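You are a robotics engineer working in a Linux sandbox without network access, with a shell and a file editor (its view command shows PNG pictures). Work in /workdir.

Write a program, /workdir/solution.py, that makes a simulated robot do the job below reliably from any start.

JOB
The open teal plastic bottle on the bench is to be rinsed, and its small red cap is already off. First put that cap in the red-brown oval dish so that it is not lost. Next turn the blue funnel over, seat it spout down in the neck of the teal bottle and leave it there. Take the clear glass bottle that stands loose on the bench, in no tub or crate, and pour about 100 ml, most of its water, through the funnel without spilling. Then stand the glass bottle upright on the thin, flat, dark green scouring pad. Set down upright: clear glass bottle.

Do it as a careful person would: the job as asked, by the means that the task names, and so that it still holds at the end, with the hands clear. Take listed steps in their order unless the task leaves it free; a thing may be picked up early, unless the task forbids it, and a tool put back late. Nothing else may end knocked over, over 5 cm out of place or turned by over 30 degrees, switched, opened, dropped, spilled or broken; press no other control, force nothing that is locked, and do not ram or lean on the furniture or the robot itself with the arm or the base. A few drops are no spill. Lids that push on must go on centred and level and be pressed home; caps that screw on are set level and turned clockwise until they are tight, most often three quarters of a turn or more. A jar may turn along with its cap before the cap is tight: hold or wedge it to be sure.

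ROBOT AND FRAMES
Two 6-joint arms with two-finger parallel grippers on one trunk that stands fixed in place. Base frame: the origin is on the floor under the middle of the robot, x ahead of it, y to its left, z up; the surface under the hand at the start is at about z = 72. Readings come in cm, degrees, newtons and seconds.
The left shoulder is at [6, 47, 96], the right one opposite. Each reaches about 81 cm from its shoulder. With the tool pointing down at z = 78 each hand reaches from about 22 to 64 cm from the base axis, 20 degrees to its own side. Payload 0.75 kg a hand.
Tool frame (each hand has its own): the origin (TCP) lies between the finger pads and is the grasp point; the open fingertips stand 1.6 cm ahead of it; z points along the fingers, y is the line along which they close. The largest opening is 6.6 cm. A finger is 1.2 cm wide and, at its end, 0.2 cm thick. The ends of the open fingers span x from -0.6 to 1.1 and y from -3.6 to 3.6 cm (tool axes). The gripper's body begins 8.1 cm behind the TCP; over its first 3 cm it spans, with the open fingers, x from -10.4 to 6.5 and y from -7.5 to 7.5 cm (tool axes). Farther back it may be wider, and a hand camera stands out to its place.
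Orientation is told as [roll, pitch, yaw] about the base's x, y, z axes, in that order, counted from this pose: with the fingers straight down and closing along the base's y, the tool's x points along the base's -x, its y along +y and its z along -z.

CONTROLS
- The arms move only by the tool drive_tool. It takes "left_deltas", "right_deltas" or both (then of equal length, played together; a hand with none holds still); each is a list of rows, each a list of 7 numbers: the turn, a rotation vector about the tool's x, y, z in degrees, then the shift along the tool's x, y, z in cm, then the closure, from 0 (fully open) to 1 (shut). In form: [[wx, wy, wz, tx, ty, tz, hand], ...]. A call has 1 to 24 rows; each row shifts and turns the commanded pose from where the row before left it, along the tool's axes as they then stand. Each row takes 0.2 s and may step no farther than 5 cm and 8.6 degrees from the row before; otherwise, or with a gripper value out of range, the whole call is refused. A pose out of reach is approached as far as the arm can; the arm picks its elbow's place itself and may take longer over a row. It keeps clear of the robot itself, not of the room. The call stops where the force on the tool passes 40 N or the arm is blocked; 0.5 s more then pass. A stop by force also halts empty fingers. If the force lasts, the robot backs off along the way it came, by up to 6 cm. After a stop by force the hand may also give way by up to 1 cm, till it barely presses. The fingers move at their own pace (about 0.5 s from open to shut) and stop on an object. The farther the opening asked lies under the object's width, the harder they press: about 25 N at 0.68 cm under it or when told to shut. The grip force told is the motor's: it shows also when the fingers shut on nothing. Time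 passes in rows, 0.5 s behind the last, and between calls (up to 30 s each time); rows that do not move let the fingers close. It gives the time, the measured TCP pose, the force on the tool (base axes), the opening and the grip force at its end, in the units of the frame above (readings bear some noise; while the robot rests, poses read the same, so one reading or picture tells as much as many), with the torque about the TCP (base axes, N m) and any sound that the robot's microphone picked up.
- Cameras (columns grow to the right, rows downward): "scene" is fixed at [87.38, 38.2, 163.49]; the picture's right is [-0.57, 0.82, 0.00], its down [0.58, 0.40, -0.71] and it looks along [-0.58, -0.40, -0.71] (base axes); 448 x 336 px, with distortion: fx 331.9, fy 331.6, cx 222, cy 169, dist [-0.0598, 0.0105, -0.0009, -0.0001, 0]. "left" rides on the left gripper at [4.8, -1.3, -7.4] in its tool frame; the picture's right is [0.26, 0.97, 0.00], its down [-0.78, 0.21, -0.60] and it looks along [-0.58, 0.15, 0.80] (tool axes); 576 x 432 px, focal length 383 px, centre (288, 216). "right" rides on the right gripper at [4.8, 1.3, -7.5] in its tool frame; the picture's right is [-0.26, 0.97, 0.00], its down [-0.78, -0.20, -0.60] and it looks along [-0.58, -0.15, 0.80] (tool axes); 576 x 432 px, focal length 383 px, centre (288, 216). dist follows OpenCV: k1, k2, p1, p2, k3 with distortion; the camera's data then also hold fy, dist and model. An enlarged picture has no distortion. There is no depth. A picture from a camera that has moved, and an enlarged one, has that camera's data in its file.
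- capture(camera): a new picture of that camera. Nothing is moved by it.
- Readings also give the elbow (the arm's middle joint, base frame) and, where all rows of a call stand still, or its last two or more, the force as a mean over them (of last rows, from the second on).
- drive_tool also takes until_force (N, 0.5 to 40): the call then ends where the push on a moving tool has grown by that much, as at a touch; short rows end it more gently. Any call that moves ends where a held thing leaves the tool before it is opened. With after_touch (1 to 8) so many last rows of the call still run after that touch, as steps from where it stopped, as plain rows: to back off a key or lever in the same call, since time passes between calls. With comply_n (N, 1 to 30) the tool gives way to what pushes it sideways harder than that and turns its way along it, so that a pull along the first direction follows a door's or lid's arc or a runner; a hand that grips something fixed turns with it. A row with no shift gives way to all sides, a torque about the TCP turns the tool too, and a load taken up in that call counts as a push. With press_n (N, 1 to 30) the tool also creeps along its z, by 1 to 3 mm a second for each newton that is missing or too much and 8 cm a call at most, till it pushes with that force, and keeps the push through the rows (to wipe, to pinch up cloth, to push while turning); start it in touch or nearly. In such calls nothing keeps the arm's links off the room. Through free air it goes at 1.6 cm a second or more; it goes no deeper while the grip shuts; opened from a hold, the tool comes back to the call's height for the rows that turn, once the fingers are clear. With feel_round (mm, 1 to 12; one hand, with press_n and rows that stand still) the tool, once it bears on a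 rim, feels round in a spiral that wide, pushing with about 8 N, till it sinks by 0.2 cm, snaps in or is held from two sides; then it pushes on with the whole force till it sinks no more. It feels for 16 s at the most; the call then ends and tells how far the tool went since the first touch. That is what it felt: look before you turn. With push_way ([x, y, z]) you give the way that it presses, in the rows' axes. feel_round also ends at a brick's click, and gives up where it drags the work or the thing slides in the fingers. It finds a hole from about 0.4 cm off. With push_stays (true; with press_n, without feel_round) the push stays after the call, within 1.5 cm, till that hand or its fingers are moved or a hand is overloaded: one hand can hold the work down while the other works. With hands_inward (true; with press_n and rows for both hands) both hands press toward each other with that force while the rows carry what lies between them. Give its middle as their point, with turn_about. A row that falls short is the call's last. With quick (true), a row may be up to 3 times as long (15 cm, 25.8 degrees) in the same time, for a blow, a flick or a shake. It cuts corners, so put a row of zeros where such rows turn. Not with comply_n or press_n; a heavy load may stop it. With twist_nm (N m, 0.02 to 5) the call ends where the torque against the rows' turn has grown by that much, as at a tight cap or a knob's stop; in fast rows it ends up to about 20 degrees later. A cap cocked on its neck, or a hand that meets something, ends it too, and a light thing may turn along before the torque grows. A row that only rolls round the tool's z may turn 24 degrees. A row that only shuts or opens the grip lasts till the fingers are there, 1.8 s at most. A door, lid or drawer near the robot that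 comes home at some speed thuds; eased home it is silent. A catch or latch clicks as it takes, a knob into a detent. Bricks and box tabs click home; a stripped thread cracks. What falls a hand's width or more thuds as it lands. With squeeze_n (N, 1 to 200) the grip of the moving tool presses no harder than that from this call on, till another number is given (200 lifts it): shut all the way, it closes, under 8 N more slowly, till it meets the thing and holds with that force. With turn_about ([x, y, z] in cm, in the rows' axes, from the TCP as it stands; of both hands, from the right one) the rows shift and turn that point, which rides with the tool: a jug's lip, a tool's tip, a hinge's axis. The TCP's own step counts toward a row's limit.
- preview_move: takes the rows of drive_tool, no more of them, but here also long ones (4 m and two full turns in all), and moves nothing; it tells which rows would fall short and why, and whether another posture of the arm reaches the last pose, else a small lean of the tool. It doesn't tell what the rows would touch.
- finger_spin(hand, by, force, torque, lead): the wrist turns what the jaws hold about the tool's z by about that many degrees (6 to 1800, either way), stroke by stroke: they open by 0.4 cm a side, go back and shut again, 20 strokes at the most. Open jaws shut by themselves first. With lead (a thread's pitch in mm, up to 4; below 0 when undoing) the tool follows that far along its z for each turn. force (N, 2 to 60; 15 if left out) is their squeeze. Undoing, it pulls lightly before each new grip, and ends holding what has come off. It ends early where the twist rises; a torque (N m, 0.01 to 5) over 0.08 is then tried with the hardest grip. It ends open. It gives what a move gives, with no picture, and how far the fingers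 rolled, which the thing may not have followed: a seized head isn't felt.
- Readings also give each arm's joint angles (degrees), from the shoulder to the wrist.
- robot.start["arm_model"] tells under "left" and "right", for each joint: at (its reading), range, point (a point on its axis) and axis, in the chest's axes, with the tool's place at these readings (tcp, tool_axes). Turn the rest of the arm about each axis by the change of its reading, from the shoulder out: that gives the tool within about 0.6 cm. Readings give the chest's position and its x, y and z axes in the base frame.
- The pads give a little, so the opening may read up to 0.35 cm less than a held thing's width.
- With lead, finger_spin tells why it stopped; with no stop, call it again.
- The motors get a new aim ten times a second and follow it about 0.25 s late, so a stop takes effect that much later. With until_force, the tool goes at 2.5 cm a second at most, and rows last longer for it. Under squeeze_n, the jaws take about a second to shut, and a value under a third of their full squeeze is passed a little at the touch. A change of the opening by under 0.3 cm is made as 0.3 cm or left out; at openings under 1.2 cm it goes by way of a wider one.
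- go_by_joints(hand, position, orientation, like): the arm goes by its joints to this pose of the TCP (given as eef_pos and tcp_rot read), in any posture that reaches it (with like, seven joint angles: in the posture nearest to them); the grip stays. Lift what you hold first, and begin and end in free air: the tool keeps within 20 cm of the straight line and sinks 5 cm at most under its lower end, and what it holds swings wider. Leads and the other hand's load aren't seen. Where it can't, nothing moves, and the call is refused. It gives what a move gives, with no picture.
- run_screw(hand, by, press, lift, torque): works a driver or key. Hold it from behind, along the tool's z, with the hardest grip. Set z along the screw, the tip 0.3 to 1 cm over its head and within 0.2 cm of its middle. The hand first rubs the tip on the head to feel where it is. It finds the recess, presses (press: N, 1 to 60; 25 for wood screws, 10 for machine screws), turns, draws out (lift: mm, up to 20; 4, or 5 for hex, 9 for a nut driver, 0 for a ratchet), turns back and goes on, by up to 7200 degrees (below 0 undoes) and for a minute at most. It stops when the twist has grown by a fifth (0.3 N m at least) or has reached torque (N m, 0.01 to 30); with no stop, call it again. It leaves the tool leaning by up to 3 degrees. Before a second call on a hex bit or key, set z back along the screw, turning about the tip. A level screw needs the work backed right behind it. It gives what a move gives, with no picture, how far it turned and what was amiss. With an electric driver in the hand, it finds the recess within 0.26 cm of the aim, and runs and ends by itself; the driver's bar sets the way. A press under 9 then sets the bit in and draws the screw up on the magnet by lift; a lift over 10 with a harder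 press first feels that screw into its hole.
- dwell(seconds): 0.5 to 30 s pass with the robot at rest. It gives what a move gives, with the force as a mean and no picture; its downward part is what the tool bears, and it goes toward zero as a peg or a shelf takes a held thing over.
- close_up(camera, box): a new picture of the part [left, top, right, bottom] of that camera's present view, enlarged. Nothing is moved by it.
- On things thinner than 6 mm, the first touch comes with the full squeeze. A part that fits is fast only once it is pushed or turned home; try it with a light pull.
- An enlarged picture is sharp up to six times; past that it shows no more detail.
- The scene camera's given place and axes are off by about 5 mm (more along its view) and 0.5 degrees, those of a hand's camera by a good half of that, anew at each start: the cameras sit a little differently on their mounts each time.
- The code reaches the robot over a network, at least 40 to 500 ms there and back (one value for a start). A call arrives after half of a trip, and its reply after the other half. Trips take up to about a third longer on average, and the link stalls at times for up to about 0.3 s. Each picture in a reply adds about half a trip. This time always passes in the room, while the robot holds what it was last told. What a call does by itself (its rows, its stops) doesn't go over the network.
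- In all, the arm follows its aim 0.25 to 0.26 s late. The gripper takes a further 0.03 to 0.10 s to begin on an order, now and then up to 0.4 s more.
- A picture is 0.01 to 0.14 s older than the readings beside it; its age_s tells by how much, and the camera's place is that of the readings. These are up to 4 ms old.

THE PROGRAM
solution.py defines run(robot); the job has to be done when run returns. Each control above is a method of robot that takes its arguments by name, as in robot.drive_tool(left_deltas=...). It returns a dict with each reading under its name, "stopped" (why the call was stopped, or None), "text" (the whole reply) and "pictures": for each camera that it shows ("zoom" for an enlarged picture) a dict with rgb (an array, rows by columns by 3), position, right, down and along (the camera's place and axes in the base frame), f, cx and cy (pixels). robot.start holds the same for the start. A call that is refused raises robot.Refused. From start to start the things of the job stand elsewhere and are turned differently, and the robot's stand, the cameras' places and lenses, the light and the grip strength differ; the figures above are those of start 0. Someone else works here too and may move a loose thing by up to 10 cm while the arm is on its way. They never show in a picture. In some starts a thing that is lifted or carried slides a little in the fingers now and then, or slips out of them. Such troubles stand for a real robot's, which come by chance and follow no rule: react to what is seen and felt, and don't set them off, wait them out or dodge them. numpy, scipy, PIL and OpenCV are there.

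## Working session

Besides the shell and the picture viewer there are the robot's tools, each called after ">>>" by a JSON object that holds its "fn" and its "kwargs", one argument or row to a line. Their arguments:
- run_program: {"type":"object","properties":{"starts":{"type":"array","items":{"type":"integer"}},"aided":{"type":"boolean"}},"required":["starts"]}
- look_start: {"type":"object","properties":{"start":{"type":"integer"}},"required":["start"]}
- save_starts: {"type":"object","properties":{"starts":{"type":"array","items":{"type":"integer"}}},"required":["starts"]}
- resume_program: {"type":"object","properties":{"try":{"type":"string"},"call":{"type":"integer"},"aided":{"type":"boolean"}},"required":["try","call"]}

Start 0 reads:
time: 0.0
left_eef_pos: [25.36, 14.16, 119.0]
left_tcp_rot: [0.6, 0.3, 0.0]
left_ft_force: [0.2, -0.4, -0.7]
left_ft_torque: [-0.04, 0.01, -0.01]
left_finger_gap: 6.59
left_gripper_force: 0.1
left_joint angles: [59.5, 12.7, 0.0, 47.3, 0.0, 120.7, 59.4]
left_elbow: [12.3, 36.29, 124.0]
right_eef_pos: [30.07, -47.0, 115.87]
right_tcp_rot: [0.1, 0.2, -0.2]
right_ft_force: [0.0, 0.1, 0.4]
right_ft_torque: [0.0, 0.07, 0.01]
right_finger_gap: 6.59
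right_gripper_force: 0.0
right_joint angles: [0.0, -19.3, 0.0, 90.7, 0.1, 108.9, 0.1]
right_elbow: [1.72, -47.01, 126.31]
chest position: [-0.01, 0.01, 95.99]
chest axes: [[1.0, 0.0, 0.0], [0.0, 1.0, 0.0], [0.0, 0.0, 1.0]]
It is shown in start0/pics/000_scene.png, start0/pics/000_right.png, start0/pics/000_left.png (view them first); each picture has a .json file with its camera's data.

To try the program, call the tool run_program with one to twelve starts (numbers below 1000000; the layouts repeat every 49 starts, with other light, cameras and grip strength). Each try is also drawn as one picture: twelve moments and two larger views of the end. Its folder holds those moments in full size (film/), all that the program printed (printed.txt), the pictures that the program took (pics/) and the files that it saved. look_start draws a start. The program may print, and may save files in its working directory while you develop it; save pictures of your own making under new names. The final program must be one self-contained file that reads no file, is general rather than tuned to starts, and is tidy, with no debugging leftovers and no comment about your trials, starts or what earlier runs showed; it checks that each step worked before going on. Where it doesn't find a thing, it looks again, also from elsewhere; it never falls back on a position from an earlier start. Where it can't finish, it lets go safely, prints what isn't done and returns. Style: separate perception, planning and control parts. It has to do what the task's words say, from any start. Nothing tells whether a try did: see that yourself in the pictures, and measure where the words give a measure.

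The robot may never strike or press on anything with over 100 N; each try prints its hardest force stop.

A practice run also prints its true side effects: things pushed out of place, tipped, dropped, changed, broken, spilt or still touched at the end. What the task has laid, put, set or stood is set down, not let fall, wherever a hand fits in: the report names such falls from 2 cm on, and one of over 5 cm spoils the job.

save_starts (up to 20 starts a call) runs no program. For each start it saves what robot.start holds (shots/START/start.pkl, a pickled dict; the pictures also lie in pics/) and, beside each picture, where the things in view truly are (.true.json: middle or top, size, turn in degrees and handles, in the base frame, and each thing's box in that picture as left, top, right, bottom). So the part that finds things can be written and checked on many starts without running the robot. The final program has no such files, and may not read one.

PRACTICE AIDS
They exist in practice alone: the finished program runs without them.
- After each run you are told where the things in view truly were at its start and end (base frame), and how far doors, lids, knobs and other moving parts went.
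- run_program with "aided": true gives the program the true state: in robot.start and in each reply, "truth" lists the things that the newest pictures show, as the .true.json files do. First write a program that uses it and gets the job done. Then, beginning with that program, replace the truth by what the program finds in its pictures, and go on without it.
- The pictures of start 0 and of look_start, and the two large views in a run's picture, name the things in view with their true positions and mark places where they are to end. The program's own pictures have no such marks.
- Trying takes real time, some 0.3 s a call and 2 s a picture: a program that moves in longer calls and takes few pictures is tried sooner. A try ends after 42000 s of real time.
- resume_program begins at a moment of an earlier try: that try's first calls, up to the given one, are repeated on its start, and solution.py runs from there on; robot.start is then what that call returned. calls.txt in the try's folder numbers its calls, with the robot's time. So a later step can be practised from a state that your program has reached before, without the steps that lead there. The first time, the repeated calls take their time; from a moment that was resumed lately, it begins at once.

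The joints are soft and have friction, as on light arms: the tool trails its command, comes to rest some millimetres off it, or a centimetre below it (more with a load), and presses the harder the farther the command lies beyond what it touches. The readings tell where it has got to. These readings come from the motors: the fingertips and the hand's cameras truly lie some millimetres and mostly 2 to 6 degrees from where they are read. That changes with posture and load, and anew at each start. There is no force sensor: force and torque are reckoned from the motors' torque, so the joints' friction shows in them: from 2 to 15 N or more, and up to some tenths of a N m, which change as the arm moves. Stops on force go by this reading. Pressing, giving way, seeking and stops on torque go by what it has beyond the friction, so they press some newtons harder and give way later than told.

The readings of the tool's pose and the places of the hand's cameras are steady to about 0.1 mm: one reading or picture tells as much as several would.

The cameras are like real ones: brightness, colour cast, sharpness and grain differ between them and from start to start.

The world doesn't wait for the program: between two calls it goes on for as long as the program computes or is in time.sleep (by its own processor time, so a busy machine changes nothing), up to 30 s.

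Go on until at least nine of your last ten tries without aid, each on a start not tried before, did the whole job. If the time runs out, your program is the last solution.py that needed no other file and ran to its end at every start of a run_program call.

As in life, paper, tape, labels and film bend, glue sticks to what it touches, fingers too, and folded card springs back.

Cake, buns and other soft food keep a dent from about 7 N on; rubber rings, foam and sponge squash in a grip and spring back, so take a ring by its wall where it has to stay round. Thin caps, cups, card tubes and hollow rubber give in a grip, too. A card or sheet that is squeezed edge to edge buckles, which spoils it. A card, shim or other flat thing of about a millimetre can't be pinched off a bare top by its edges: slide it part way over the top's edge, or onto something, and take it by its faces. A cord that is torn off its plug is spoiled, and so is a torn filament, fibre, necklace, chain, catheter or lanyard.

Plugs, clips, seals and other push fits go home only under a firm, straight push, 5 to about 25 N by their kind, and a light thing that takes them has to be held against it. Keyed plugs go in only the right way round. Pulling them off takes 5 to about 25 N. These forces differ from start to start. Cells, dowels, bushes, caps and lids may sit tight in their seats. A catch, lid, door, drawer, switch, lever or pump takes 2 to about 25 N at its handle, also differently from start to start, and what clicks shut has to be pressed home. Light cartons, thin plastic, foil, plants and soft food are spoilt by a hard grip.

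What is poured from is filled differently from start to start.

```bash
cd /workdir; ls -laR . | head -50; for f in start0/pics/*.json; do echo $f; cat $f; echo; done; nproc; free -g; python3 -c "import cv2, scipy, numpy; print(cv2.__version__, scipy.__version__, numpy.__version__)"; pip list 2>/dev/null
```

```text
.:
total 16
drwxr-xr-x  4 agent agent 4096 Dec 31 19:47 .
drwxr-xr-x 22 root  root  4096 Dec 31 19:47 ..
drwxr-xr-x  2 agent agent 4096 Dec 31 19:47 pics
drwxr-xr-x  3 agent agent 4096 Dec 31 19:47 start0

./pics:
total 8
drwxr-xr-x 2 agent agent 4096 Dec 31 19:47 .
drwxr-xr-x 4 agent agent 4096 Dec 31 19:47 ..

./start0:
total 12
drwxr-xr-x 3 agent agent 4096 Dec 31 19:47 .
drwxr-xr-x 4 agent agent 4096 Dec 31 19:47 ..
drwxr-xr-x 2 agent agent 4096 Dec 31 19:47 pics

./start0/pics:
total 1004
drwxr-xr-x 2 agent agent   4096 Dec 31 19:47 .
drwxr-xr-x 3 agent agent   4096 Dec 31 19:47 ..
-rw-r--r-- 1 agent agent    196 Jan  1  1970 000_left.json
-rw-r--r-- 1 agent agent 414170 Jan  1  1970 000_left.png
-rw-r--r-- 1 agent agent    199 Jan  1  1970 000_right.json
-rw-r--r-- 1 agent agent 359925 Jan  1  1970 000_right.png
-rw-r--r-- 1 agent agent    274 Jan  1  1970 000_scene.json
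-rw-r--r-- 1 agent agent 227552 Jan  1  1970 000_scene.png
start0/pics/000_left.json
{"position": [20.66, 12.92, 126.42], "right": [-0.2567, 0.9664, 0.0105], "down": [0.7779, 0.2001, 0.5957], "along": [0.5736, 0.1612, -0.8031], "f": 383.0, "cx": 288.0, "cy": 216.0, "age_s": 0.043}
start0/pics/000_right.json
{"position": [25.31, -45.82, 123.33], "right": [0.2581, 0.9661, -0.0002], "down": [0.7774, -0.2075, 0.5939], "along": [0.5737, -0.1535, -0.8046], "f": 383.0, "cx": 288.0, "cy": 216.0, "age_s": 0.027}
start0/pics/000_scene.json
{"position": [87.38, 38.2, 163.49], "right": [-0.5695, 0.822, 0.0], "down": [0.5816, 0.4029, -0.7067], "along": [-0.5809, -0.4024, -0.7076], "f": 331.9, "cx": 222.0, "cy": 169.0, "fy": 331.6, "dist": [-0.0598, 0.0105, -0.0009, -0.0001, 0], "model": "radial", "age_s": 0.121}
2
               total        used        free      shared  buff/cache   available
Mem:               3           0           3           0           0           3
Swap:              0           0           0
4.12.0 1.16.1 2.3.5
```

View /workdir/start0/pics/000_scene.png

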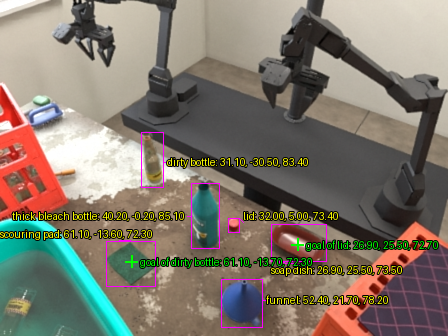

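View /workdir/start0/pics/000_right.png

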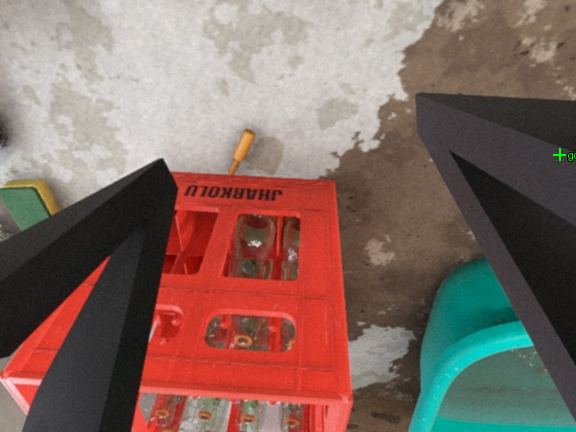

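View /workdir/start0/pics/000_left.png

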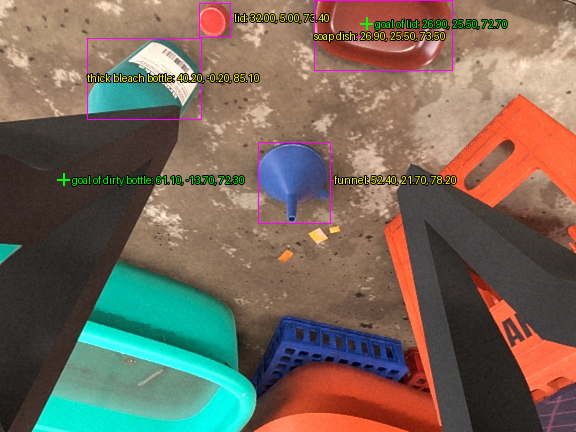

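>>> {"fn": "save_starts", "kwargs": {
  "starts": [0,1,2,3,4,5,6,7,8,9,10,11,12,13,14,15,16,17,18,19]
}}

```text
shots/0: start.pkl, pics/000_scene.true.json, pics/000_right.true.json, pics/000_left.true.json
shots/1: start.pkl, 
shots/2: start.pkl, 
shots/3: start.pkl, 
shots/4: start.pkl, 
shots/5: start.pkl, pics/000_scene.true.json, pics/000_right.true.json, pics/000_left.true.json
shots/6: start.pkl, 
shots/7: start.pkl, 
shots/8: start.pkl, 
shots/9: start.pkl, 
shots/10: start.pkl, 
shots/11: start.pkl, pics/000_scene.true.json, pics/000_right.true.json, pics/000_left.true.json
shots/12: start.pkl, 
shots/13: start.pkl, 
shots/14: start.pkl, 
shots/15: start.pkl, 
shots/16: start.pkl, pics/000_scene.true.json, pics/000_right.true.json, pics/000_left.true.json
shots/17: start.pkl, 
shots/18: start.pkl, 
shots/19: start.pkl, 
```

>>> {"fn": "look_start", "kwargs": {
  "start": 1
}}

```text
time: 0.0
left_eef_pos: [30.09, 46.98, 118.53]
left_tcp_rot: [0.1, 0.5, 0.1]
left_ft_force: [-0.3, -0.8, -0.3]
left_ft_torque: [0.01, -0.05, 0.03]
left_finger_gap: 6.6
left_gripper_force: 0.0
left_joint angles: [0.1, -17.2, 0.0, 83.4, -0.1, 114.3, 0.1]
left_elbow: [2.8, 47.0, 126.39]
right_eef_pos: [30.29, -18.34, 118.98]
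right_tcp_rot: [-0.4, 0.4, 0.0]
right_ft_force: [-0.7, -0.2, 0.1]
right_ft_torque: [-0.03, 0.04, -0.01]
right_finger_gap: 6.6
right_gripper_force: 0.1
right_joint angles: [49.7, 11.1, 0.0, 49.7, 0.0, 119.8, 49.6]
right_elbow: [13.48, -38.2, 124.3]
chest position: [0.01, -0.0, 95.99]
chest axes: [[1.0, -0.0002, 0.0], [0.0002, 1.0, 0.0], [0.0, 0.0, 1.0]]
pictures: runs/002_start1/pics/000_scene.png, runs/002_start1/pics/000_right.png, runs/002_start1/pics/000_left.png
```

```bash
cd /workdir; ls -R shots | head -60; cat shots/0/pics/*.true.json; python3 -c "
import pickle
d=pickle.load(open('shots/0/start.pkl','rb'))
for k,v in d.items():
    if k=='pictures':
        for c,p in v.items(): print(c,{a:(b if a!='rgb' else b.shape) for a,b in p.items()})
    else: print(k,v)
"
```

```text
shots:
0
1
10
11
12
13
14
15
16
17
18
19
2
3
4
5
6
7
8
9

shots/0:
pics
start.pkl

shots/0/pics:
000_left.json
000_left.png
000_left.true.json
000_right.json
000_right.png
000_right.true.json
000_scene.json
000_scene.png
000_scene.true.json

shots/1:
pics
start.pkl

shots/1/pics:
000_left.json
000_left.png
000_right.json
000_right.png
000_scene.json
000_scene.png

shots/10:
pics
start.pkl

shots/10/pics:
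000_left.json
000_left.png
000_right.json
000_right.png
000_scene.json
000_scene.png
{"time_s": 0.0, "things": [{"name": "lid", "centre": [32.0, 5.0, 73.4], "size": [3.6, 3.6, 2.8], "yaw": -90.0, "tilt": 0, "foot_top_z": [72.0, 74.8], "box": [199, 3, 230, 37]}, {"name": "soap dish", "centre": [26.9, 25.5, 73.5], "size": [16.8, 9.6, 3.0], "yaw": -86.0, "tilt": 0, "foot_top_z": [72.0, 75.0], "box": [314, 0, 452, 70]}, {"name": "funnel", "centre": [52.4, 21.7, 78.2], "size": [13.5, 11.5, 12.5], "yaw": 67.0, "tilt": 0, "foot_top_z": [72.0, 84.5], "box": [258, 142, 330, 223]}, {"name": "thick bleach bottle", "centre": [40.2, -0.2, 85.1], "size": [8.8, 7.0, 26.3], "yaw": 60.0, "tilt": 0, "foot_top_z": [72.0, 98.3], "box": [87, 38, 201, 119]}, {"name": "dirty bottle", "centre": [31.1, -30.5, 83.4], "size": [5.9, 5.6, 22.8], "yaw": 172.0, "tilt": 0, "foot_top_z": [72.0, 94.8]}, {"name": "scouring pad", "centre": [61.1, -13.6, 72.3], "corners": [[66.1, -8.3, 72.3], [57.5, -6.5, 72.3], [55.7, -18.8, 72.3], [64.4, -20.7, 72.5]], "top_z": 72.5, "own_corners": [[57.5, -6.5, 72.3], [55.7, -18.8, 72.3], [64.4, -20.7, 72.5], [66.1, -8.3, 72.3]], "lies_open": 1.0}]}{"time_s": 0.0, "things": [{"name": "lid", "centre": [32.0, 5.0, 73.4], "size": [3.6, 3.6, 2.8], "yaw": -90.0, "tilt": 0, "foot_top_z": [72.0, 74.8]}, {"name": "soap dish", "centre": [26.9, 25.5, 73.5], "size": [16.8, 9.6, 3.0], "yaw": -86.0, "tilt": 0, "foot_top_z": [72.0, 75.0]}, {"name": "funnel", "centre": [52.4, 21.7, 78.2], "size": [13.5, 11.5, 12.5], "yaw": 67.0, "tilt": 0, "foot_top_z": [72.0, 84.5]}, {"name": "thick bleach bottle", "centre": [40.2, -0.2, 85.1], "size": [8.8, 7.0, 26.3], "yaw": 60.0, "tilt": 0, "foot_top_z": [72.0, 98.3]}, {"name": "dirty bottle", "centre": [31.1, -30.5, 83.4], "size": [5.9, 5.6, 22.8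], "yaw": 172.0, "tilt": 0, "foot_top_z": [72.0, 94.8]}, {"name": "scouring pad", "centre": [61.1, -13.6, 72.3], "corners": [[66.1, -8.3, 72.3], [57.5, -6.5, 72.3], [55.7, -18.8, 72.3], [64.4, -20.7, 72.5]], "top_z": 72.5, "own_corners": [[57.5, -6.5, 72.3], [55.7, -18.8, 72.3], [64.4, -20.7, 72.5], [66.1, -8.3, 72.3]], "lies_open": 1.0}]}{"time_s": 0.0, "things": [{"name": "lid", "centre": [32.0, 5.0, 73.4], "size": [3.6, 3.6, 2.8], "yaw": -90.0, "tilt": 0, "foot_top_z": [72.0, 74.8], "box": [228, 218, 239, 232]}, {"name": "soap dish", "centre": [26.9, 25.5, 73.5], "size": [16.8, 9.6, 3.0], "yaw": -86.0, "tilt": 0, "foot_top_z": [72.0, 75.0], "box": [271, 224, 326, 261]}, {"name": "funnel", "centre": [52.4, 21.7, 78.2], "size": [13.5, 11.5, 12.5], "yaw": 67.0, "tilt": 0, "foot_top_z": [72.0, 84.5], "box": [221, 279, 262, 327]}, {"name": "thick bleach bottle", "centre": [40.2, -0.2, 85.1], "size": [8.8, 7.0, 26.3], "yaw": 60.0, "tilt": 0, "foot_top_z": [72.0, 98.3], "box": [191, 183, 219, 248]}, {"name": "dirty bottle", "centre": [31.1, -30.5, 83.4], "size": [5.9, 5.6, 22.8], "yaw": 172.0, "tilt": 0, "foot_top_z": [72.0, 94.8], "box": [141, 132, 163, 187]}, {"name": "scouring pad", "centre": [61.1, -13.6, 72.3], "corners": [[66.1, -8.3, 72.3], [57.5, -6.5, 72.3], [55.7, -18.8, 72.3], [64.4, -20.7, 72.5]], "top_z": 72.5, "own_corners": [[57.5, -6.5, 72.3], [55.7, -18.8, 72.3], [64.4, -20.7, 72.5], [66.1, -8.3, 72.3]], "lies_open": 1.0, "box": [106, 241, 155, 286]}]}stopped None
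text time: 0.0
left_eef_pos: [25.36, 14.16, 119.0]
left_tcp_rot: [0.6, 0.3, 0.0]
left_ft_force: [0.2, -0.4, -0.7]
left_ft_torque: [-0.04, 0.01, -0.01]
left_finger_gap: 6.59
left_gripper_force: 0.1
left_joint angles: [59.5, 12.7, 0.0, 47.3, 0.0, 120.7, 59.4]
left_elbow: [12.3, 36.29, 124.0]
right_eef_pos: [30.07, -47.0, 115.87]
right_tcp_rot: [0.1, 0.2, -0.2]
right_ft_force: [0.0, 0.1, 0.4]
right_ft_torque: [0.0, 0.07, 0.01]
right_finger_gap: 6.59
right_gripper_force: 0.0
right_joint angles: [0.0, -19.3, 0.0, 90.7, 0.1, 108.9, 0.1]
right_elbow: [1.72, -47.01, 126.31]
chest position: [-0.01, 0.01, 95.99]
chest axes: [[1.0, 0.0, 0.0], [0.0, 1.0, 0.0], [0.0, 0.0, 1.0]]
time 0.0
left_eef_pos [25.36, 14.16, 119.0]
left_tcp_rot [0.6, 0.3, 0.0]
left_ft_force [0.2, -0.4, -0.7]
left_ft_torque [-0.04, 0.01, -0.01]
left_finger_gap 6.59
left_gripper_force 0.1
left_joint angles [59.5, 12.7, 0.0, 47.3, 0.0, 120.7, 59.4]
left_elbow [12.3, 36.29, 124.0]
right_eef_pos [30.07, -47.0, 115.87]
right_tcp_rot [0.1, 0.2, -0.2]
right_ft_force [0.0, 0.1, 0.4]
right_ft_torque [0.0, 0.07, 0.01]
right_finger_gap 6.59
right_gripper_force 0.0
right_joint angles [0.0, -19.3, 0.0, 90.7, 0.1, 108.9, 0.1]
right_elbow [1.72, -47.01, 126.31]
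chest position [-0.01, 0.01, 95.99]
chest axes [[1.0, 0.0, 0.0], [0.0, 1.0, 0.0], [0.0, 0.0, 1.0]]
scene {'position': array([ 87.38,  38.2 , 163.49]), 'right': array([-0.5695,  0.822 ,  0.    ]), 'down': array([ 0.5816,  0.4029, -0.7067]), 'along': array([-0.5809, -0.4024, -0.7076]), 'f': 331.9, 'cx': 222.0, 'cy': 169.0, 'fy': 331.6, 'dist': array([-0.0598,  0.0105, -0.0009, -0.0001,  0.    ]), 'model': 'radial', 'age_s': 0.121, 'rgb': (336, 448, 3)}
right {'position': array([ 25.31, -45.82, 123.33]), 'right': array([ 2.581e-01,  9.661e-01, -2.000e-04]), 'down': array([ 0.7774, -0.2075,  0.5939]), 'along': array([ 0.5737, -0.1535, -0.8046]), 'f': 383.0, 'cx': 288.0, 'cy': 216.0, 'age_s': 0.027, 'rgb': (432, 576, 3)}
left {'position': array([ 20.66,  12.92, 126.42]), 'right': array([-0.2567,  0.9664,  0.0105]), 'down': array([0.7779, 0.2001, 0.5957]), 'along': array([ 0.5736,  0.1612, -0.8031]), 'f': 383.0, 'cx': 288.0, 'cy': 216.0, 'age_s': 0.043, 'rgb': (432, 576, 3)}
arm_model {'left': {'at': [59.51, 12.68, 0.0, 47.28, -0.03, 120.71, 59.42], 'range': [[-175.0, 175.0], [-104.0, 70.0], [0.0, 0.0], [2.0, 178.0], [-175.0, 175.0], [-105.0, 126.0], [-175.0, 175.0]], 'point': [[6.0, 47.0, -4.8], [6.0, 47.0, 0.0], [6.0, 47.0, 0.0], [12.29, 36.32, 27.96], [21.08, 21.4, 37.97], [25.47, 13.94, 42.98], [25.41, 14.05, 32.51]], 'axis': [[0.0, 0.0, -1.0], [0.8617, 0.5074, 0.0], [0.0, 0.0, 0.0], [0.8617, 0.5074, 0.0], [-0.4393, 0.7459, -0.5006], [0.8616, 0.5076, 0.0004], [0.0056, -0.0103, 0.9999]], 'slides': [False, False, False, False, False, False, False], 'tcp': [25.36, 14.15, 23.01], 'tool_axes': [[-1.0, 0.0005, 0.0048], [0.0005, 0.9999, 0.0103], [-0.0048, 0.0103, -0.9999]]}, 'right': {'at': [-0.05, -19.27, 0.0, 90.69, 0.06, 108.87, 0.12], 'range': [[-175.0, 175.0], [-104.0, 70.0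], [0.0, 0.0], [2.0, 178.0], [-175.0, 175.0], [-105.0, 126.0], [-175.0, 175.0]], 'point': [[6.0, -47.0, -4.81], [6.0, -47.0, 0.0], [6.0, -47.0, 0.0], [1.72, -47.0, 30.28], [20.68, -47.01, 36.66], [30.15, -47.02, 39.84], [30.1, -47.01, 29.37]], 'axis': [[0.0, 0.0, 1.0], [0.0008, 1.0, 0.0], [0.0, 0.0, 0.0], [0.0008, 1.0, 0.0], [0.9479, -0.0008, 0.3187], [0.0005, 1.0, 0.0009], [-0.0051, 0.0009, -1.0]], 'slides': [False, False, False, False, False, False, False], 'tcp': [30.06, -47.0, 19.87], 'tool_axes': [[-1.0, 0.0034, 0.0043], [0.0034, 1.0, 0.0009], [-0.0043, 0.0009, -1.0]]}}
```

>>> {"fn": "save_starts", "kwargs": {
  "starts": [20,21,22,23,24,25,26,27,28,29,30,31,32,33,34,35,36,37,38,39]
}}

```text
shots/20: start.pkl, 
shots/21: start.pkl, 
shots/22: start.pkl, 
shots/23: start.pkl, pics/000_scene.true.json, pics/000_right.true.json, pics/000_left.true.json
shots/24: start.pkl, 
shots/25: start.pkl, 
shots/26: start.pkl, pics/000_scene.true.json, pics/000_right.true.json, pics/000_left.true.json
shots/27: start.pkl, 
shots/28: start.pkl, 
shots/29: start.pkl, pics/000_scene.true.json, pics/000_right.true.json, pics/000_left.true.json
shots/30: start.pkl, 
shots/31: start.pkl, pics/000_scene.true.json, pics/000_right.true.json, pics/000_left.true.json
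shots/32: start.pkl, pics/000_scene.true.json, pics/000_right.true.json, pics/000_left.true.json
shots/33: start.pkl, 
shots/34: start.pkl, 
shots/35: start.pkl, 
shots/36: start.pkl, 
shots/37: start.pkl, 
shots/38: start.pkl, 
shots/39: start.pkl, 
```

>>> {"fn": "save_starts", "kwargs": {
  "starts": [40,41,42,43,44,45,46,47,48]
}}

```text
shots/40: start.pkl, 
shots/41: start.pkl, 
shots/42: start.pkl, 
shots/43: start.pkl, 
shots/44: start.pkl, 
shots/45: start.pkl, pics/000_scene.true.json, pics/000_right.true.json, pics/000_left.true.json
shots/46: start.pkl, 
shots/47: start.pkl, 
shots/48: start.pkl, pics/000_scene.true.json, pics/000_right.true.json, pics/000_left.true.json
```

```bash
cd /workdir; mkdir -p tmp; cat > sheet.py <<'E'
import sys,cv2,numpy as np
def sheet(files,out,cols=3,scale=1.0,labels=None):
    ims=[]
    for i,f in enumerate(files):
        im=cv2.imread(f) if isinstance(f,str) else f.copy()
        if scale!=1: im=cv2.resize(im,None,fx=scale,fy=scale,interpolation=cv2.INTER_CUBIC if scale>1 else cv2.INTER_AREA)
        if labels: cv2.putText(im,str(labels[i]),(4,16),0,0.55,(0,0,0),3);cv2.putText(im,str(labels[i]),(4,16),0,0.55,(0,255,255),1)
        ims.append(im)
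    h=max(i.shape[0] for i in ims);w=max(i.shape[1] for i in ims)
    rows=(len(ims)+cols-1)//cols
    S=np.zeros((rows*h,cols*w,3),np.uint8)
    for i,im in enumerate(ims):
        r,c=divmod(i,cols);S[r*h:r*h+im.shape[0],c*w:c*w+im.shape[1]]=im
    cv2.imwrite(out,S)
E
python3 -c "
from sheet import *
for k in range(4):
    ids=list(range(k*12,k*12+12))
    sheet([f'shots/{i}/pics/000_scene.png' for i in ids],f'tmp/s{k}.png',4,1,ids)
import json,glob,pickle
for i in range(49):
    d=pickle.load(open(f'shots/{i}/start.pkl','rb'))
    print(i,d['left_eef_pos'],d['right_eef_pos'],d['pictures']['scene']['position'],d['pictures']['scene']['along'],d['pictures']['scene']['f'], d['chest position'])
for f in sorted(glob.glob('shots/*/pics/000_scene.true.json')):
    print(f)
    for t in json.load(open(f))['things']: print('   ',t['name'],t['centre'],t.get('size'),t.get('yaw'),t.get('tilt'))
"
```

```text
0 [25.36, 14.16, 119.0] [30.07, -47.0, 115.87] [ 87.38  38.2  163.49] [-0.5809 -0.4024 -0.7076] 331.9 [-0.01, 0.01, 95.99]
1 [30.09, 46.98, 118.53] [30.29, -18.34, 118.98] [ -1.46  60.65 171.44] [ 0.3597 -0.6172 -0.6997] 342.4 [0.01, -0.0, 95.99]
2 [30.06, 47.06, 118.7] [29.84, -19.1, 118.97] [ 39.76  79.58 160.49] [-0.1107 -0.7608 -0.6394] 300.7 [0.02, 0.0, 96.0]
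3 [30.12, 47.02, 118.68] [26.72, -11.6, 118.97] [ 90.14  39.37 166.18] [-0.6479 -0.31   -0.6957] 346.5 [0.01, 0.0, 96.02]
4 [30.1, 47.02, 118.82] [25.11, -14.5, 118.96] [ 70.01  66.22 159.17] [-0.4283 -0.6652 -0.6116] 363.5 [-0.01, -0.0, 96.01]
5 [28.03, 21.71, 119.07] [30.02, -47.07, 115.8] [ 92.46 -57.99 149.84] [-0.6704  0.4965 -0.5514] 340.0 [-0.0, -0.0, 96.03]
6 [30.08, 47.03, 118.75] [25.5, -13.86, 119.01] [ 92.62  39.94 164.54] [-0.651  -0.3264 -0.6853] 340.8 [0.01, 0.01, 96.01]
7 [30.04, 46.99, 115.84] [30.07, -47.02, 115.84] [ 99.64  24.02 161.31] [-0.7358 -0.1952 -0.6484] 312.0 [0.0, -0.0, 96.0]
8 [30.04, 47.0, 118.44] [25.54, -13.69, 119.01] [ 74.31  46.73 169.69] [-0.511  -0.4557 -0.7288] 357.2 [-0.0, -0.01, 95.98]
9 [30.06, 47.02, 118.77] [27.89, -21.85, 119.03] [112.47  75.8  181.93] [-0.6214 -0.5327 -0.5746] 418.0 [0.01, -0.01, 96.02]
10 [30.08, 47.03, 118.75] [28.43, -21.13, 119.08] [109.24  34.44 153.78] [-0.7678 -0.2856 -0.5735] 327.5 [0.02, 0.0, 96.0]
11 [25.41, 14.03, 119.02] [30.07, -47.03, 115.86] [110.16  16.13 153.24] [-0.7685 -0.2102 -0.6043] 354.9 [-0.01, -0.01, 96.0]
12 [30.09, 46.96, 118.59] [27.27, -22.59, 119.05] [ 91.96  56.93 157.38] [-0.6378 -0.5101 -0.577 ] 359.9 [0.0, -0.0, 95.99]
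13 [30.09, 46.98, 118.69] [29.47, -19.7, 119.02] [133.74 -82.44 206.72] [-0.5585  0.4933 -0.6668] 418.0 [0.01, 0.01, 95.98]
14 [30.11, 47.06, 118.67] [25.01, -14.66, 119.06] [109.15  25.57 149.5 ] [-0.8187 -0.1737 -0.5474] 328.9 [0.01, -0.02, 96.01]
15 [30.03, 47.01, 118.83] [28.44, -21.14, 119.04] [ 96.33  23.73 174.03] [-0.6399 -0.1712 -0.7492] 333.4 [-0.02, -0.0, 96.0]
16 [26.51, 11.8, 119.01] [26.23, -12.35, 118.89] [ 97.02  46.   144.18] [-0.6457 -0.5327 -0.5471] 315.8 [-0.01, -0.0, 96.01]
17 [30.03, 47.02, 118.67] [30.5, -18.18, 119.02] [104.1   22.78 206.13] [-0.5877 -0.0859 -0.8045] 418.0 [-0.0, 0.0, 96.01]
18 [30.05, 47.04, 118.61] [26.19, -12.49, 118.98] [116.59  63.94 167.17] [-0.7206 -0.4311 -0.543 ] 418.0 [-0.0, -0.01, 96.01]
19 [30.12, 47.02, 118.63] [25.35, -14.15, 119.08] [ 87.81  82.21 195.88] [-0.4275 -0.5964 -0.6793] 418.0 [-0.02, -0.01, 96.0]
20 [30.04, 47.05, 119.05] [30.41, -18.28, 119.05] [ 75.93  65.43 152.38] [-0.5225 -0.6572 -0.5432] 365.4 [-0.02, 0.02, 95.98]
21 [30.12, 47.03, 118.48] [25.22, -14.34, 118.95] [104.9   50.45 147.23] [-0.7521 -0.453  -0.4787] 337.6 [0.02, 0.02, 95.99]
22 [30.1, 46.95, 118.73] [29.76, -19.23, 119.04] [128.61  61.43 162.98] [-0.7703 -0.4056 -0.4919] 418.0 [-0.0, 0.02, 96.0]
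23 [26.6, 11.58, 118.94] [25.22, -14.31, 118.99] [121.76  39.85 178.34] [-0.7188 -0.312  -0.6213] 418.0 [0.01, 0.01, 96.02]
24 [30.07, 47.05, 118.72] [29.69, -19.42, 119.0] [ 90.71  20.06 169.07] [-0.6749 -0.1249 -0.7273] 329.0 [0.0, -0.02, 95.99]
25 [30.0, 46.95, 115.79] [30.03, -47.03, 115.83] [ 86.44  54.26 154.47] [-0.6215 -0.5001 -0.603 ] 344.5 [-0.01, -0.01, 96.01]
26 [26.36, 12.13, 118.93] [26.31, -12.22, 118.96] [ 88.29  48.66 157.5 ] [-0.5569 -0.527  -0.642 ] 374.5 [-0.0, 0.02, 95.99]
27 [30.09, 47.05, 118.67] [25.91, -13.1, 118.98] [ 77.44  54.62 161.35] [-0.5417 -0.5255 -0.6561] 329.2 [0.01, -0.0, 96.01]
28 [30.08, 47.06, 118.62] [26.39, -12.05, 118.99] [ 90.44  52.23 159.4 ] [-0.6032 -0.4715 -0.6433] 330.5 [0.01, 0.02, 96.0]
29 [25.87, 13.29, 119.0] [30.04, -46.99, 115.83] [ 72.07  50.43 180.44] [-0.4202 -0.3983 -0.8154] 361.2 [-0.0, 0.0, 96.0]
30 [30.09, 46.95, 118.99] [25.35, -14.17, 119.0] [ 67.93  65.96 161.67] [-0.4117 -0.6694 -0.6184] 406.2 [0.01, 0.01, 96.0]
31 [26.71, 11.47, 118.81] [26.74, -11.36, 118.87] [ 90.95  55.98 149.11] [-0.5822 -0.5761 -0.5738] 329.9 [-0.02, -0.0, 96.02]
32 [30.57, 17.97, 118.99] [30.07, -47.0, 115.79] [ 89.78  55.23 196.11] [-0.4776 -0.43   -0.7662] 418.0 [0.01, -0.0, 95.99]
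33 [30.13, 47.04, 118.89] [25.88, -13.09, 119.01] [113.07  95.46 212.68] [-0.496  -0.5428 -0.6778] 418.0 [0.02, -0.01, 95.99]
34 [30.05, 47.06, 118.97] [29.85, -19.08, 119.02] [ 75.71  63.21 162.13] [-0.4589 -0.609  -0.6469] 363.0 [0.0, -0.01, 95.99]
35 [30.09, 46.98, 118.76] [25.35, -14.12, 119.04] [114.88   4.06 155.99] [-0.7737  0.02   -0.6332] 329.7 [-0.0, -0.01, 96.01]
36 [30.08, 47.01, 118.63] [25.14, -14.4, 119.06] [111.25  31.71 146.24] [-0.8073 -0.2614 -0.529 ] 322.2 [0.0, -0.01, 96.0]
37 [30.06, 47.03, 118.58] [25.63, -13.64, 119.01] [ 96.61 -77.29 172.89] [-0.4935  0.6048 -0.625 ] 395.6 [0.01, 0.0, 95.99]
38 [30.11, 47.01, 118.4] [26.67, -11.49, 118.9] [ 86.85  59.15 165.15] [-0.5665 -0.5405 -0.622 ] 372.5 [-0.01, 0.0, 95.99]
39 [30.09, 47.01, 118.64] [28.25, -21.35, 119.0] [ 90.95  42.7  159.03] [-0.7065 -0.3709 -0.6028] 341.1 [0.01, -0.02, 95.99]
40 [30.07, 46.99, 118.7] [29.96, -18.92, 119.01] [101.47  18.03 171.06] [-0.6201 -0.0822 -0.7802] 357.3 [-0.01, 0.01, 95.98]
41 [30.11, 46.97, 118.61] [25.36, -14.05, 119.01] [106.21  16.31 146.46] [-0.8314 -0.1081 -0.5451] 311.2 [-0.01, 0.0, 96.0]
42 [30.09, 46.99, 118.58] [25.71, -13.53, 119.01] [102.71  44.8  148.32] [-0.7434 -0.3902 -0.5432] 322.8 [-0.02, 0.0, 96.01]
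43 [30.09, 46.97, 118.62] [25.02, -14.69, 118.93] [ 99.46 -24.26 154.22] [-0.671   0.2997 -0.6782] 314.5 [-0.0, -0.0, 95.99]
44 [30.07, 46.99, 118.67] [26.23, -12.38, 118.94] [ 85.58  64.83 165.7 ] [-0.4964 -0.5587 -0.6644] 381.6 [-0.03, 0.01, 95.98]
45 [26.09, 12.79, 119.0] [25.65, -13.62, 119.03] [103.71  27.17 155.89] [-0.6871 -0.3496 -0.6369] 359.6 [0.02, 0.01, 95.99]
46 [30.08, 47.02, 118.68] [29.4, -19.85, 119.05] [109.8   13.56 155.6 ] [-0.7924 -0.0932 -0.6029] 324.3 [-0.01, -0.0, 95.99]
47 [30.08, 47.04, 118.92] [26.66, -11.52, 118.88] [109.08  15.45 159.29] [-0.7304 -0.0741 -0.679 ] 349.9 [0.0, 0.0, 96.0]
48 [26.65, 11.64, 118.98] [25.68, -13.49, 119.04] [ 90.63  50.83 149.48] [-0.5913 -0.5899 -0.55  ] 344.1 [0.0, 0.0, 96.02]
shots/0/pics/000_scene.true.json
    lid [32.0, 5.0, 73.4] [3.6, 3.6, 2.8] -90.0 0
    soap dish [26.9, 25.5, 73.5] [16.8, 9.6, 3.0] -86.0 0
    funnel [52.4, 21.7, 78.2] [13.5, 11.5, 12.5] 67.0 0
    thick bleach bottle [40.2, -0.2, 85.1] [8.8, 7.0, 26.3] 60.0 0
    dirty bottle [31.1, -30.5, 83.4] [5.9, 5.6, 22.8] 172.0 0
    scouring pad [61.1, -13.6, 72.3] None None None
shots/11/pics/000_scene.true.json
    lid [32.0, 10.0, 73.4] [3.6, 3.6, 2.8] -90.0 0
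    soap dish [26.9, 29.8, 73.5] [16.8, 9.6, 3.0] -94.0 0
    funnel [46.2, 25.9, 78.2] [13.5, 11.5, 12.5] -81.0 0
    thick bleach bottle [53.0, 6.0, 85.1] [8.8, 7.0, 26.3] 5.0 0
    dirty bottle [30.6, -30.1, 83.4] [5.9, 5.6, 22.8] 93.0 0
    scouring pad [61.1, -8.6, 72.3] None None None
    clean bottle [57.5, -56.6, 84.2] [5.9, 5.6, 22.8] 9.0 0
    clean bottle [59.6, -49.7, 84.2] [5.9, 5.6, 22.8] 128.0 0
shots/16/pics/000_scene.true.json
    lid [37.0, 5.0, 73.4] [3.6, 3.6, 2.8] -90.0 0
    soap dish [32.0, 19.5, 73.5] [16.8, 9.6, 3.0] 15.0 0
    funnel [55.2, 22.7, 78.2] [13.5, 11.5, 12.5] -68.0 0
    thick bleach bottle [51.7, 3.0, 85.1] [8.8, 7.0, 26.3] -157.0 0
    dirty bottle [50.5, -32.2, 83.4] [5.9, 5.6, 22.8] 0.0 0
    scouring pad [66.1, -13.7, 72.3] None None None
shots/23/pics/000_scene.true.json
    lid [32.0, 5.0, 73.4] [3.6, 3.6, 2.8] -90.0 0
    soap dish [40.6, 27.3, 73.5] [16.8, 9.6, 3.0] 1.0 0
    funnel [54.9, 10.3, 78.2] [13.5, 11.5, 12.5] -109.0 0
    thick bleach bottle [29.3, -8.5, 85.1] [8.8, 7.0, 26.3] 61.0 0
    dirty bottle [36.2, -25.2, 83.4] [5.9, 5.6, 22.8] 108.0 0
    scouring pad [61.1, -13.7, 72.3] None None None
shots/26/pics/000_scene.true.json
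    lid [32.0, 0.0, 73.4] [3.6, 3.6, 2.8] -90.0 0
    soap dish [30.2, 19.7, 73.5] [16.8, 9.6, 3.0] -54.0 0
    funnel [56.2, 11.6, 78.2] [13.5, 11.5, 12.5] -7.0 0
    thick bleach bottle [55.0, -4.7, 85.1] [8.8, 7.0, 26.3] -56.0 0
    dirty bottle [32.4, -19.6, 83.4] [5.9, 5.6, 22.8] 27.0 0
    scouring pad [61.1, -18.6, 72.3] None None None
shots/29/pics/000_scene.true.json
    lid [32.0, 15.0, 73.4] [3.6, 3.6, 2.8] -90.0 0
    soap dish [24.3, 38.8, 73.5] [16.8, 9.6, 3.0] -81.0 0
    funnel [57.6, 22.7, 78.2] [13.5, 11.5, 12.5] 26.0 0
    thick bleach bottle [50.0, -5.8, 85.1] [8.8, 7.0, 26.3] -113.0 0
    dirty bottle [44.2, -26.5, 83.4] [5.9, 5.6, 22.8] 173.0 0
    scouring pad [61.1, -3.6, 72.3] None None None
    clean bottle [57.5, -51.6, 84.2] [5.9, 5.6, 22.8] 9.0 0
    clean bottle [59.6, -44.7, 84.2] [5.9, 5.6, 22.8] 128.0 0
shots/31/pics/000_scene.true.json
    lid [37.0, 5.0, 73.4] [3.6, 3.6, 2.8] -90.0 0
    soap dish [31.7, 28.4, 73.5] [16.8, 9.6, 3.0] 108.0 0
    funnel [51.3, 26.3, 78.2] [13.5, 11.5, 12.5] 175.0 0
    thick bleach bottle [54.3, -5.8, 85.1] [8.8, 7.0, 26.3] 52.0 0
    dirty bottle [29.6, -30.8, 83.4] [5.9, 5.6, 22.8] 16.0 0
    scouring pad [66.1, -13.7, 72.3] None None None
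shots/32/pics/000_scene.true.json
    lid [27.0, 10.0, 73.4] [3.6, 3.6, 2.8] -90.0 0
    soap dish [23.1, 22.8, 73.5] [16.8, 9.6, 3.0] 131.0 0
    funnel [46.6, 19.8, 78.2] [13.5, 11.5, 12.5] -156.0 0
    thick bleach bottle [41.5, -10.8, 85.1] [8.8, 7.0, 26.3] -120.0 0
    dirty bottle [30.9, -13.1, 83.4] [5.9, 5.6, 22.8] 146.0 0
    scouring pad [56.1, -8.6, 72.3] None None None
    clean bottle [52.5, -56.6, 84.2] [5.9, 5.6, 22.8] 9.0 0
    clean bottle [54.6, -49.7, 84.2] [5.9, 5.6, 22.8] 128.0 0
shots/45/pics/000_scene.true.json
    lid [37.0, 0.0, 73.4] [3.6, 3.6, 2.8] -90.0 0
    soap dish [29.7, 23.8, 73.5] [16.8, 9.6, 3.0] 112.0 0
    funnel [53.8, 18.9, 78.2] [13.5, 11.5, 12.5] 153.0 0
    thick bleach bottle [52.6, 3.1, 85.1] [8.8, 7.0, 26.3] -149.0 0
    dirty bottle [51.1, -37.1, 83.4] [5.9, 5.6, 22.8] 129.0 0
    scouring pad [66.1, -18.6, 72.3] None None None
shots/48/pics/000_scene.true.json
    lid [37.0, 5.0, 73.4] [3.6, 3.6, 2.8] -90.0 0
    soap dish [37.1, 20.5, 73.5] [16.8, 9.6, 3.0] -101.0 0
    funnel [55.2, 10.2, 78.2] [13.5, 11.5, 12.5] -55.0 0
    thick bleach bottle [45.0, -9.1, 85.1] [8.8, 7.0, 26.3] 69.0 0
    dirty bottle [50.7, -26.4, 83.4] [5.9, 5.6, 22.8] -27.0 0
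    scouring pad [66.1, -13.7, 72.3] None None None
shots/5/pics/000_scene.true.json
    lid [32.0, 15.0, 73.4] [3.6, 3.6, 2.8] -90.0 0
    soap dish [25.5, 30.5, 73.5] [16.8, 9.6, 3.0] -39.0 0
    funnel [45.6, 34.9, 78.2] [13.5, 11.5, 12.5] -116.0 0
    thick bleach bottle [39.1, -2.0, 85.1] [8.8, 7.0, 26.3] 14.0 0
    dirty bottle [42.4, -21.3, 83.4] [5.9, 5.6, 22.8] 22.0 0
    scouring pad [61.1, -3.6, 72.3] None None None
    clean bottle [57.5, -51.6, 84.2] [5.9, 5.6, 22.8] 9.0 0
    clean bottle [59.6, -44.7, 84.2] [5.9, 5.6, 22.8] 128.0 0
```

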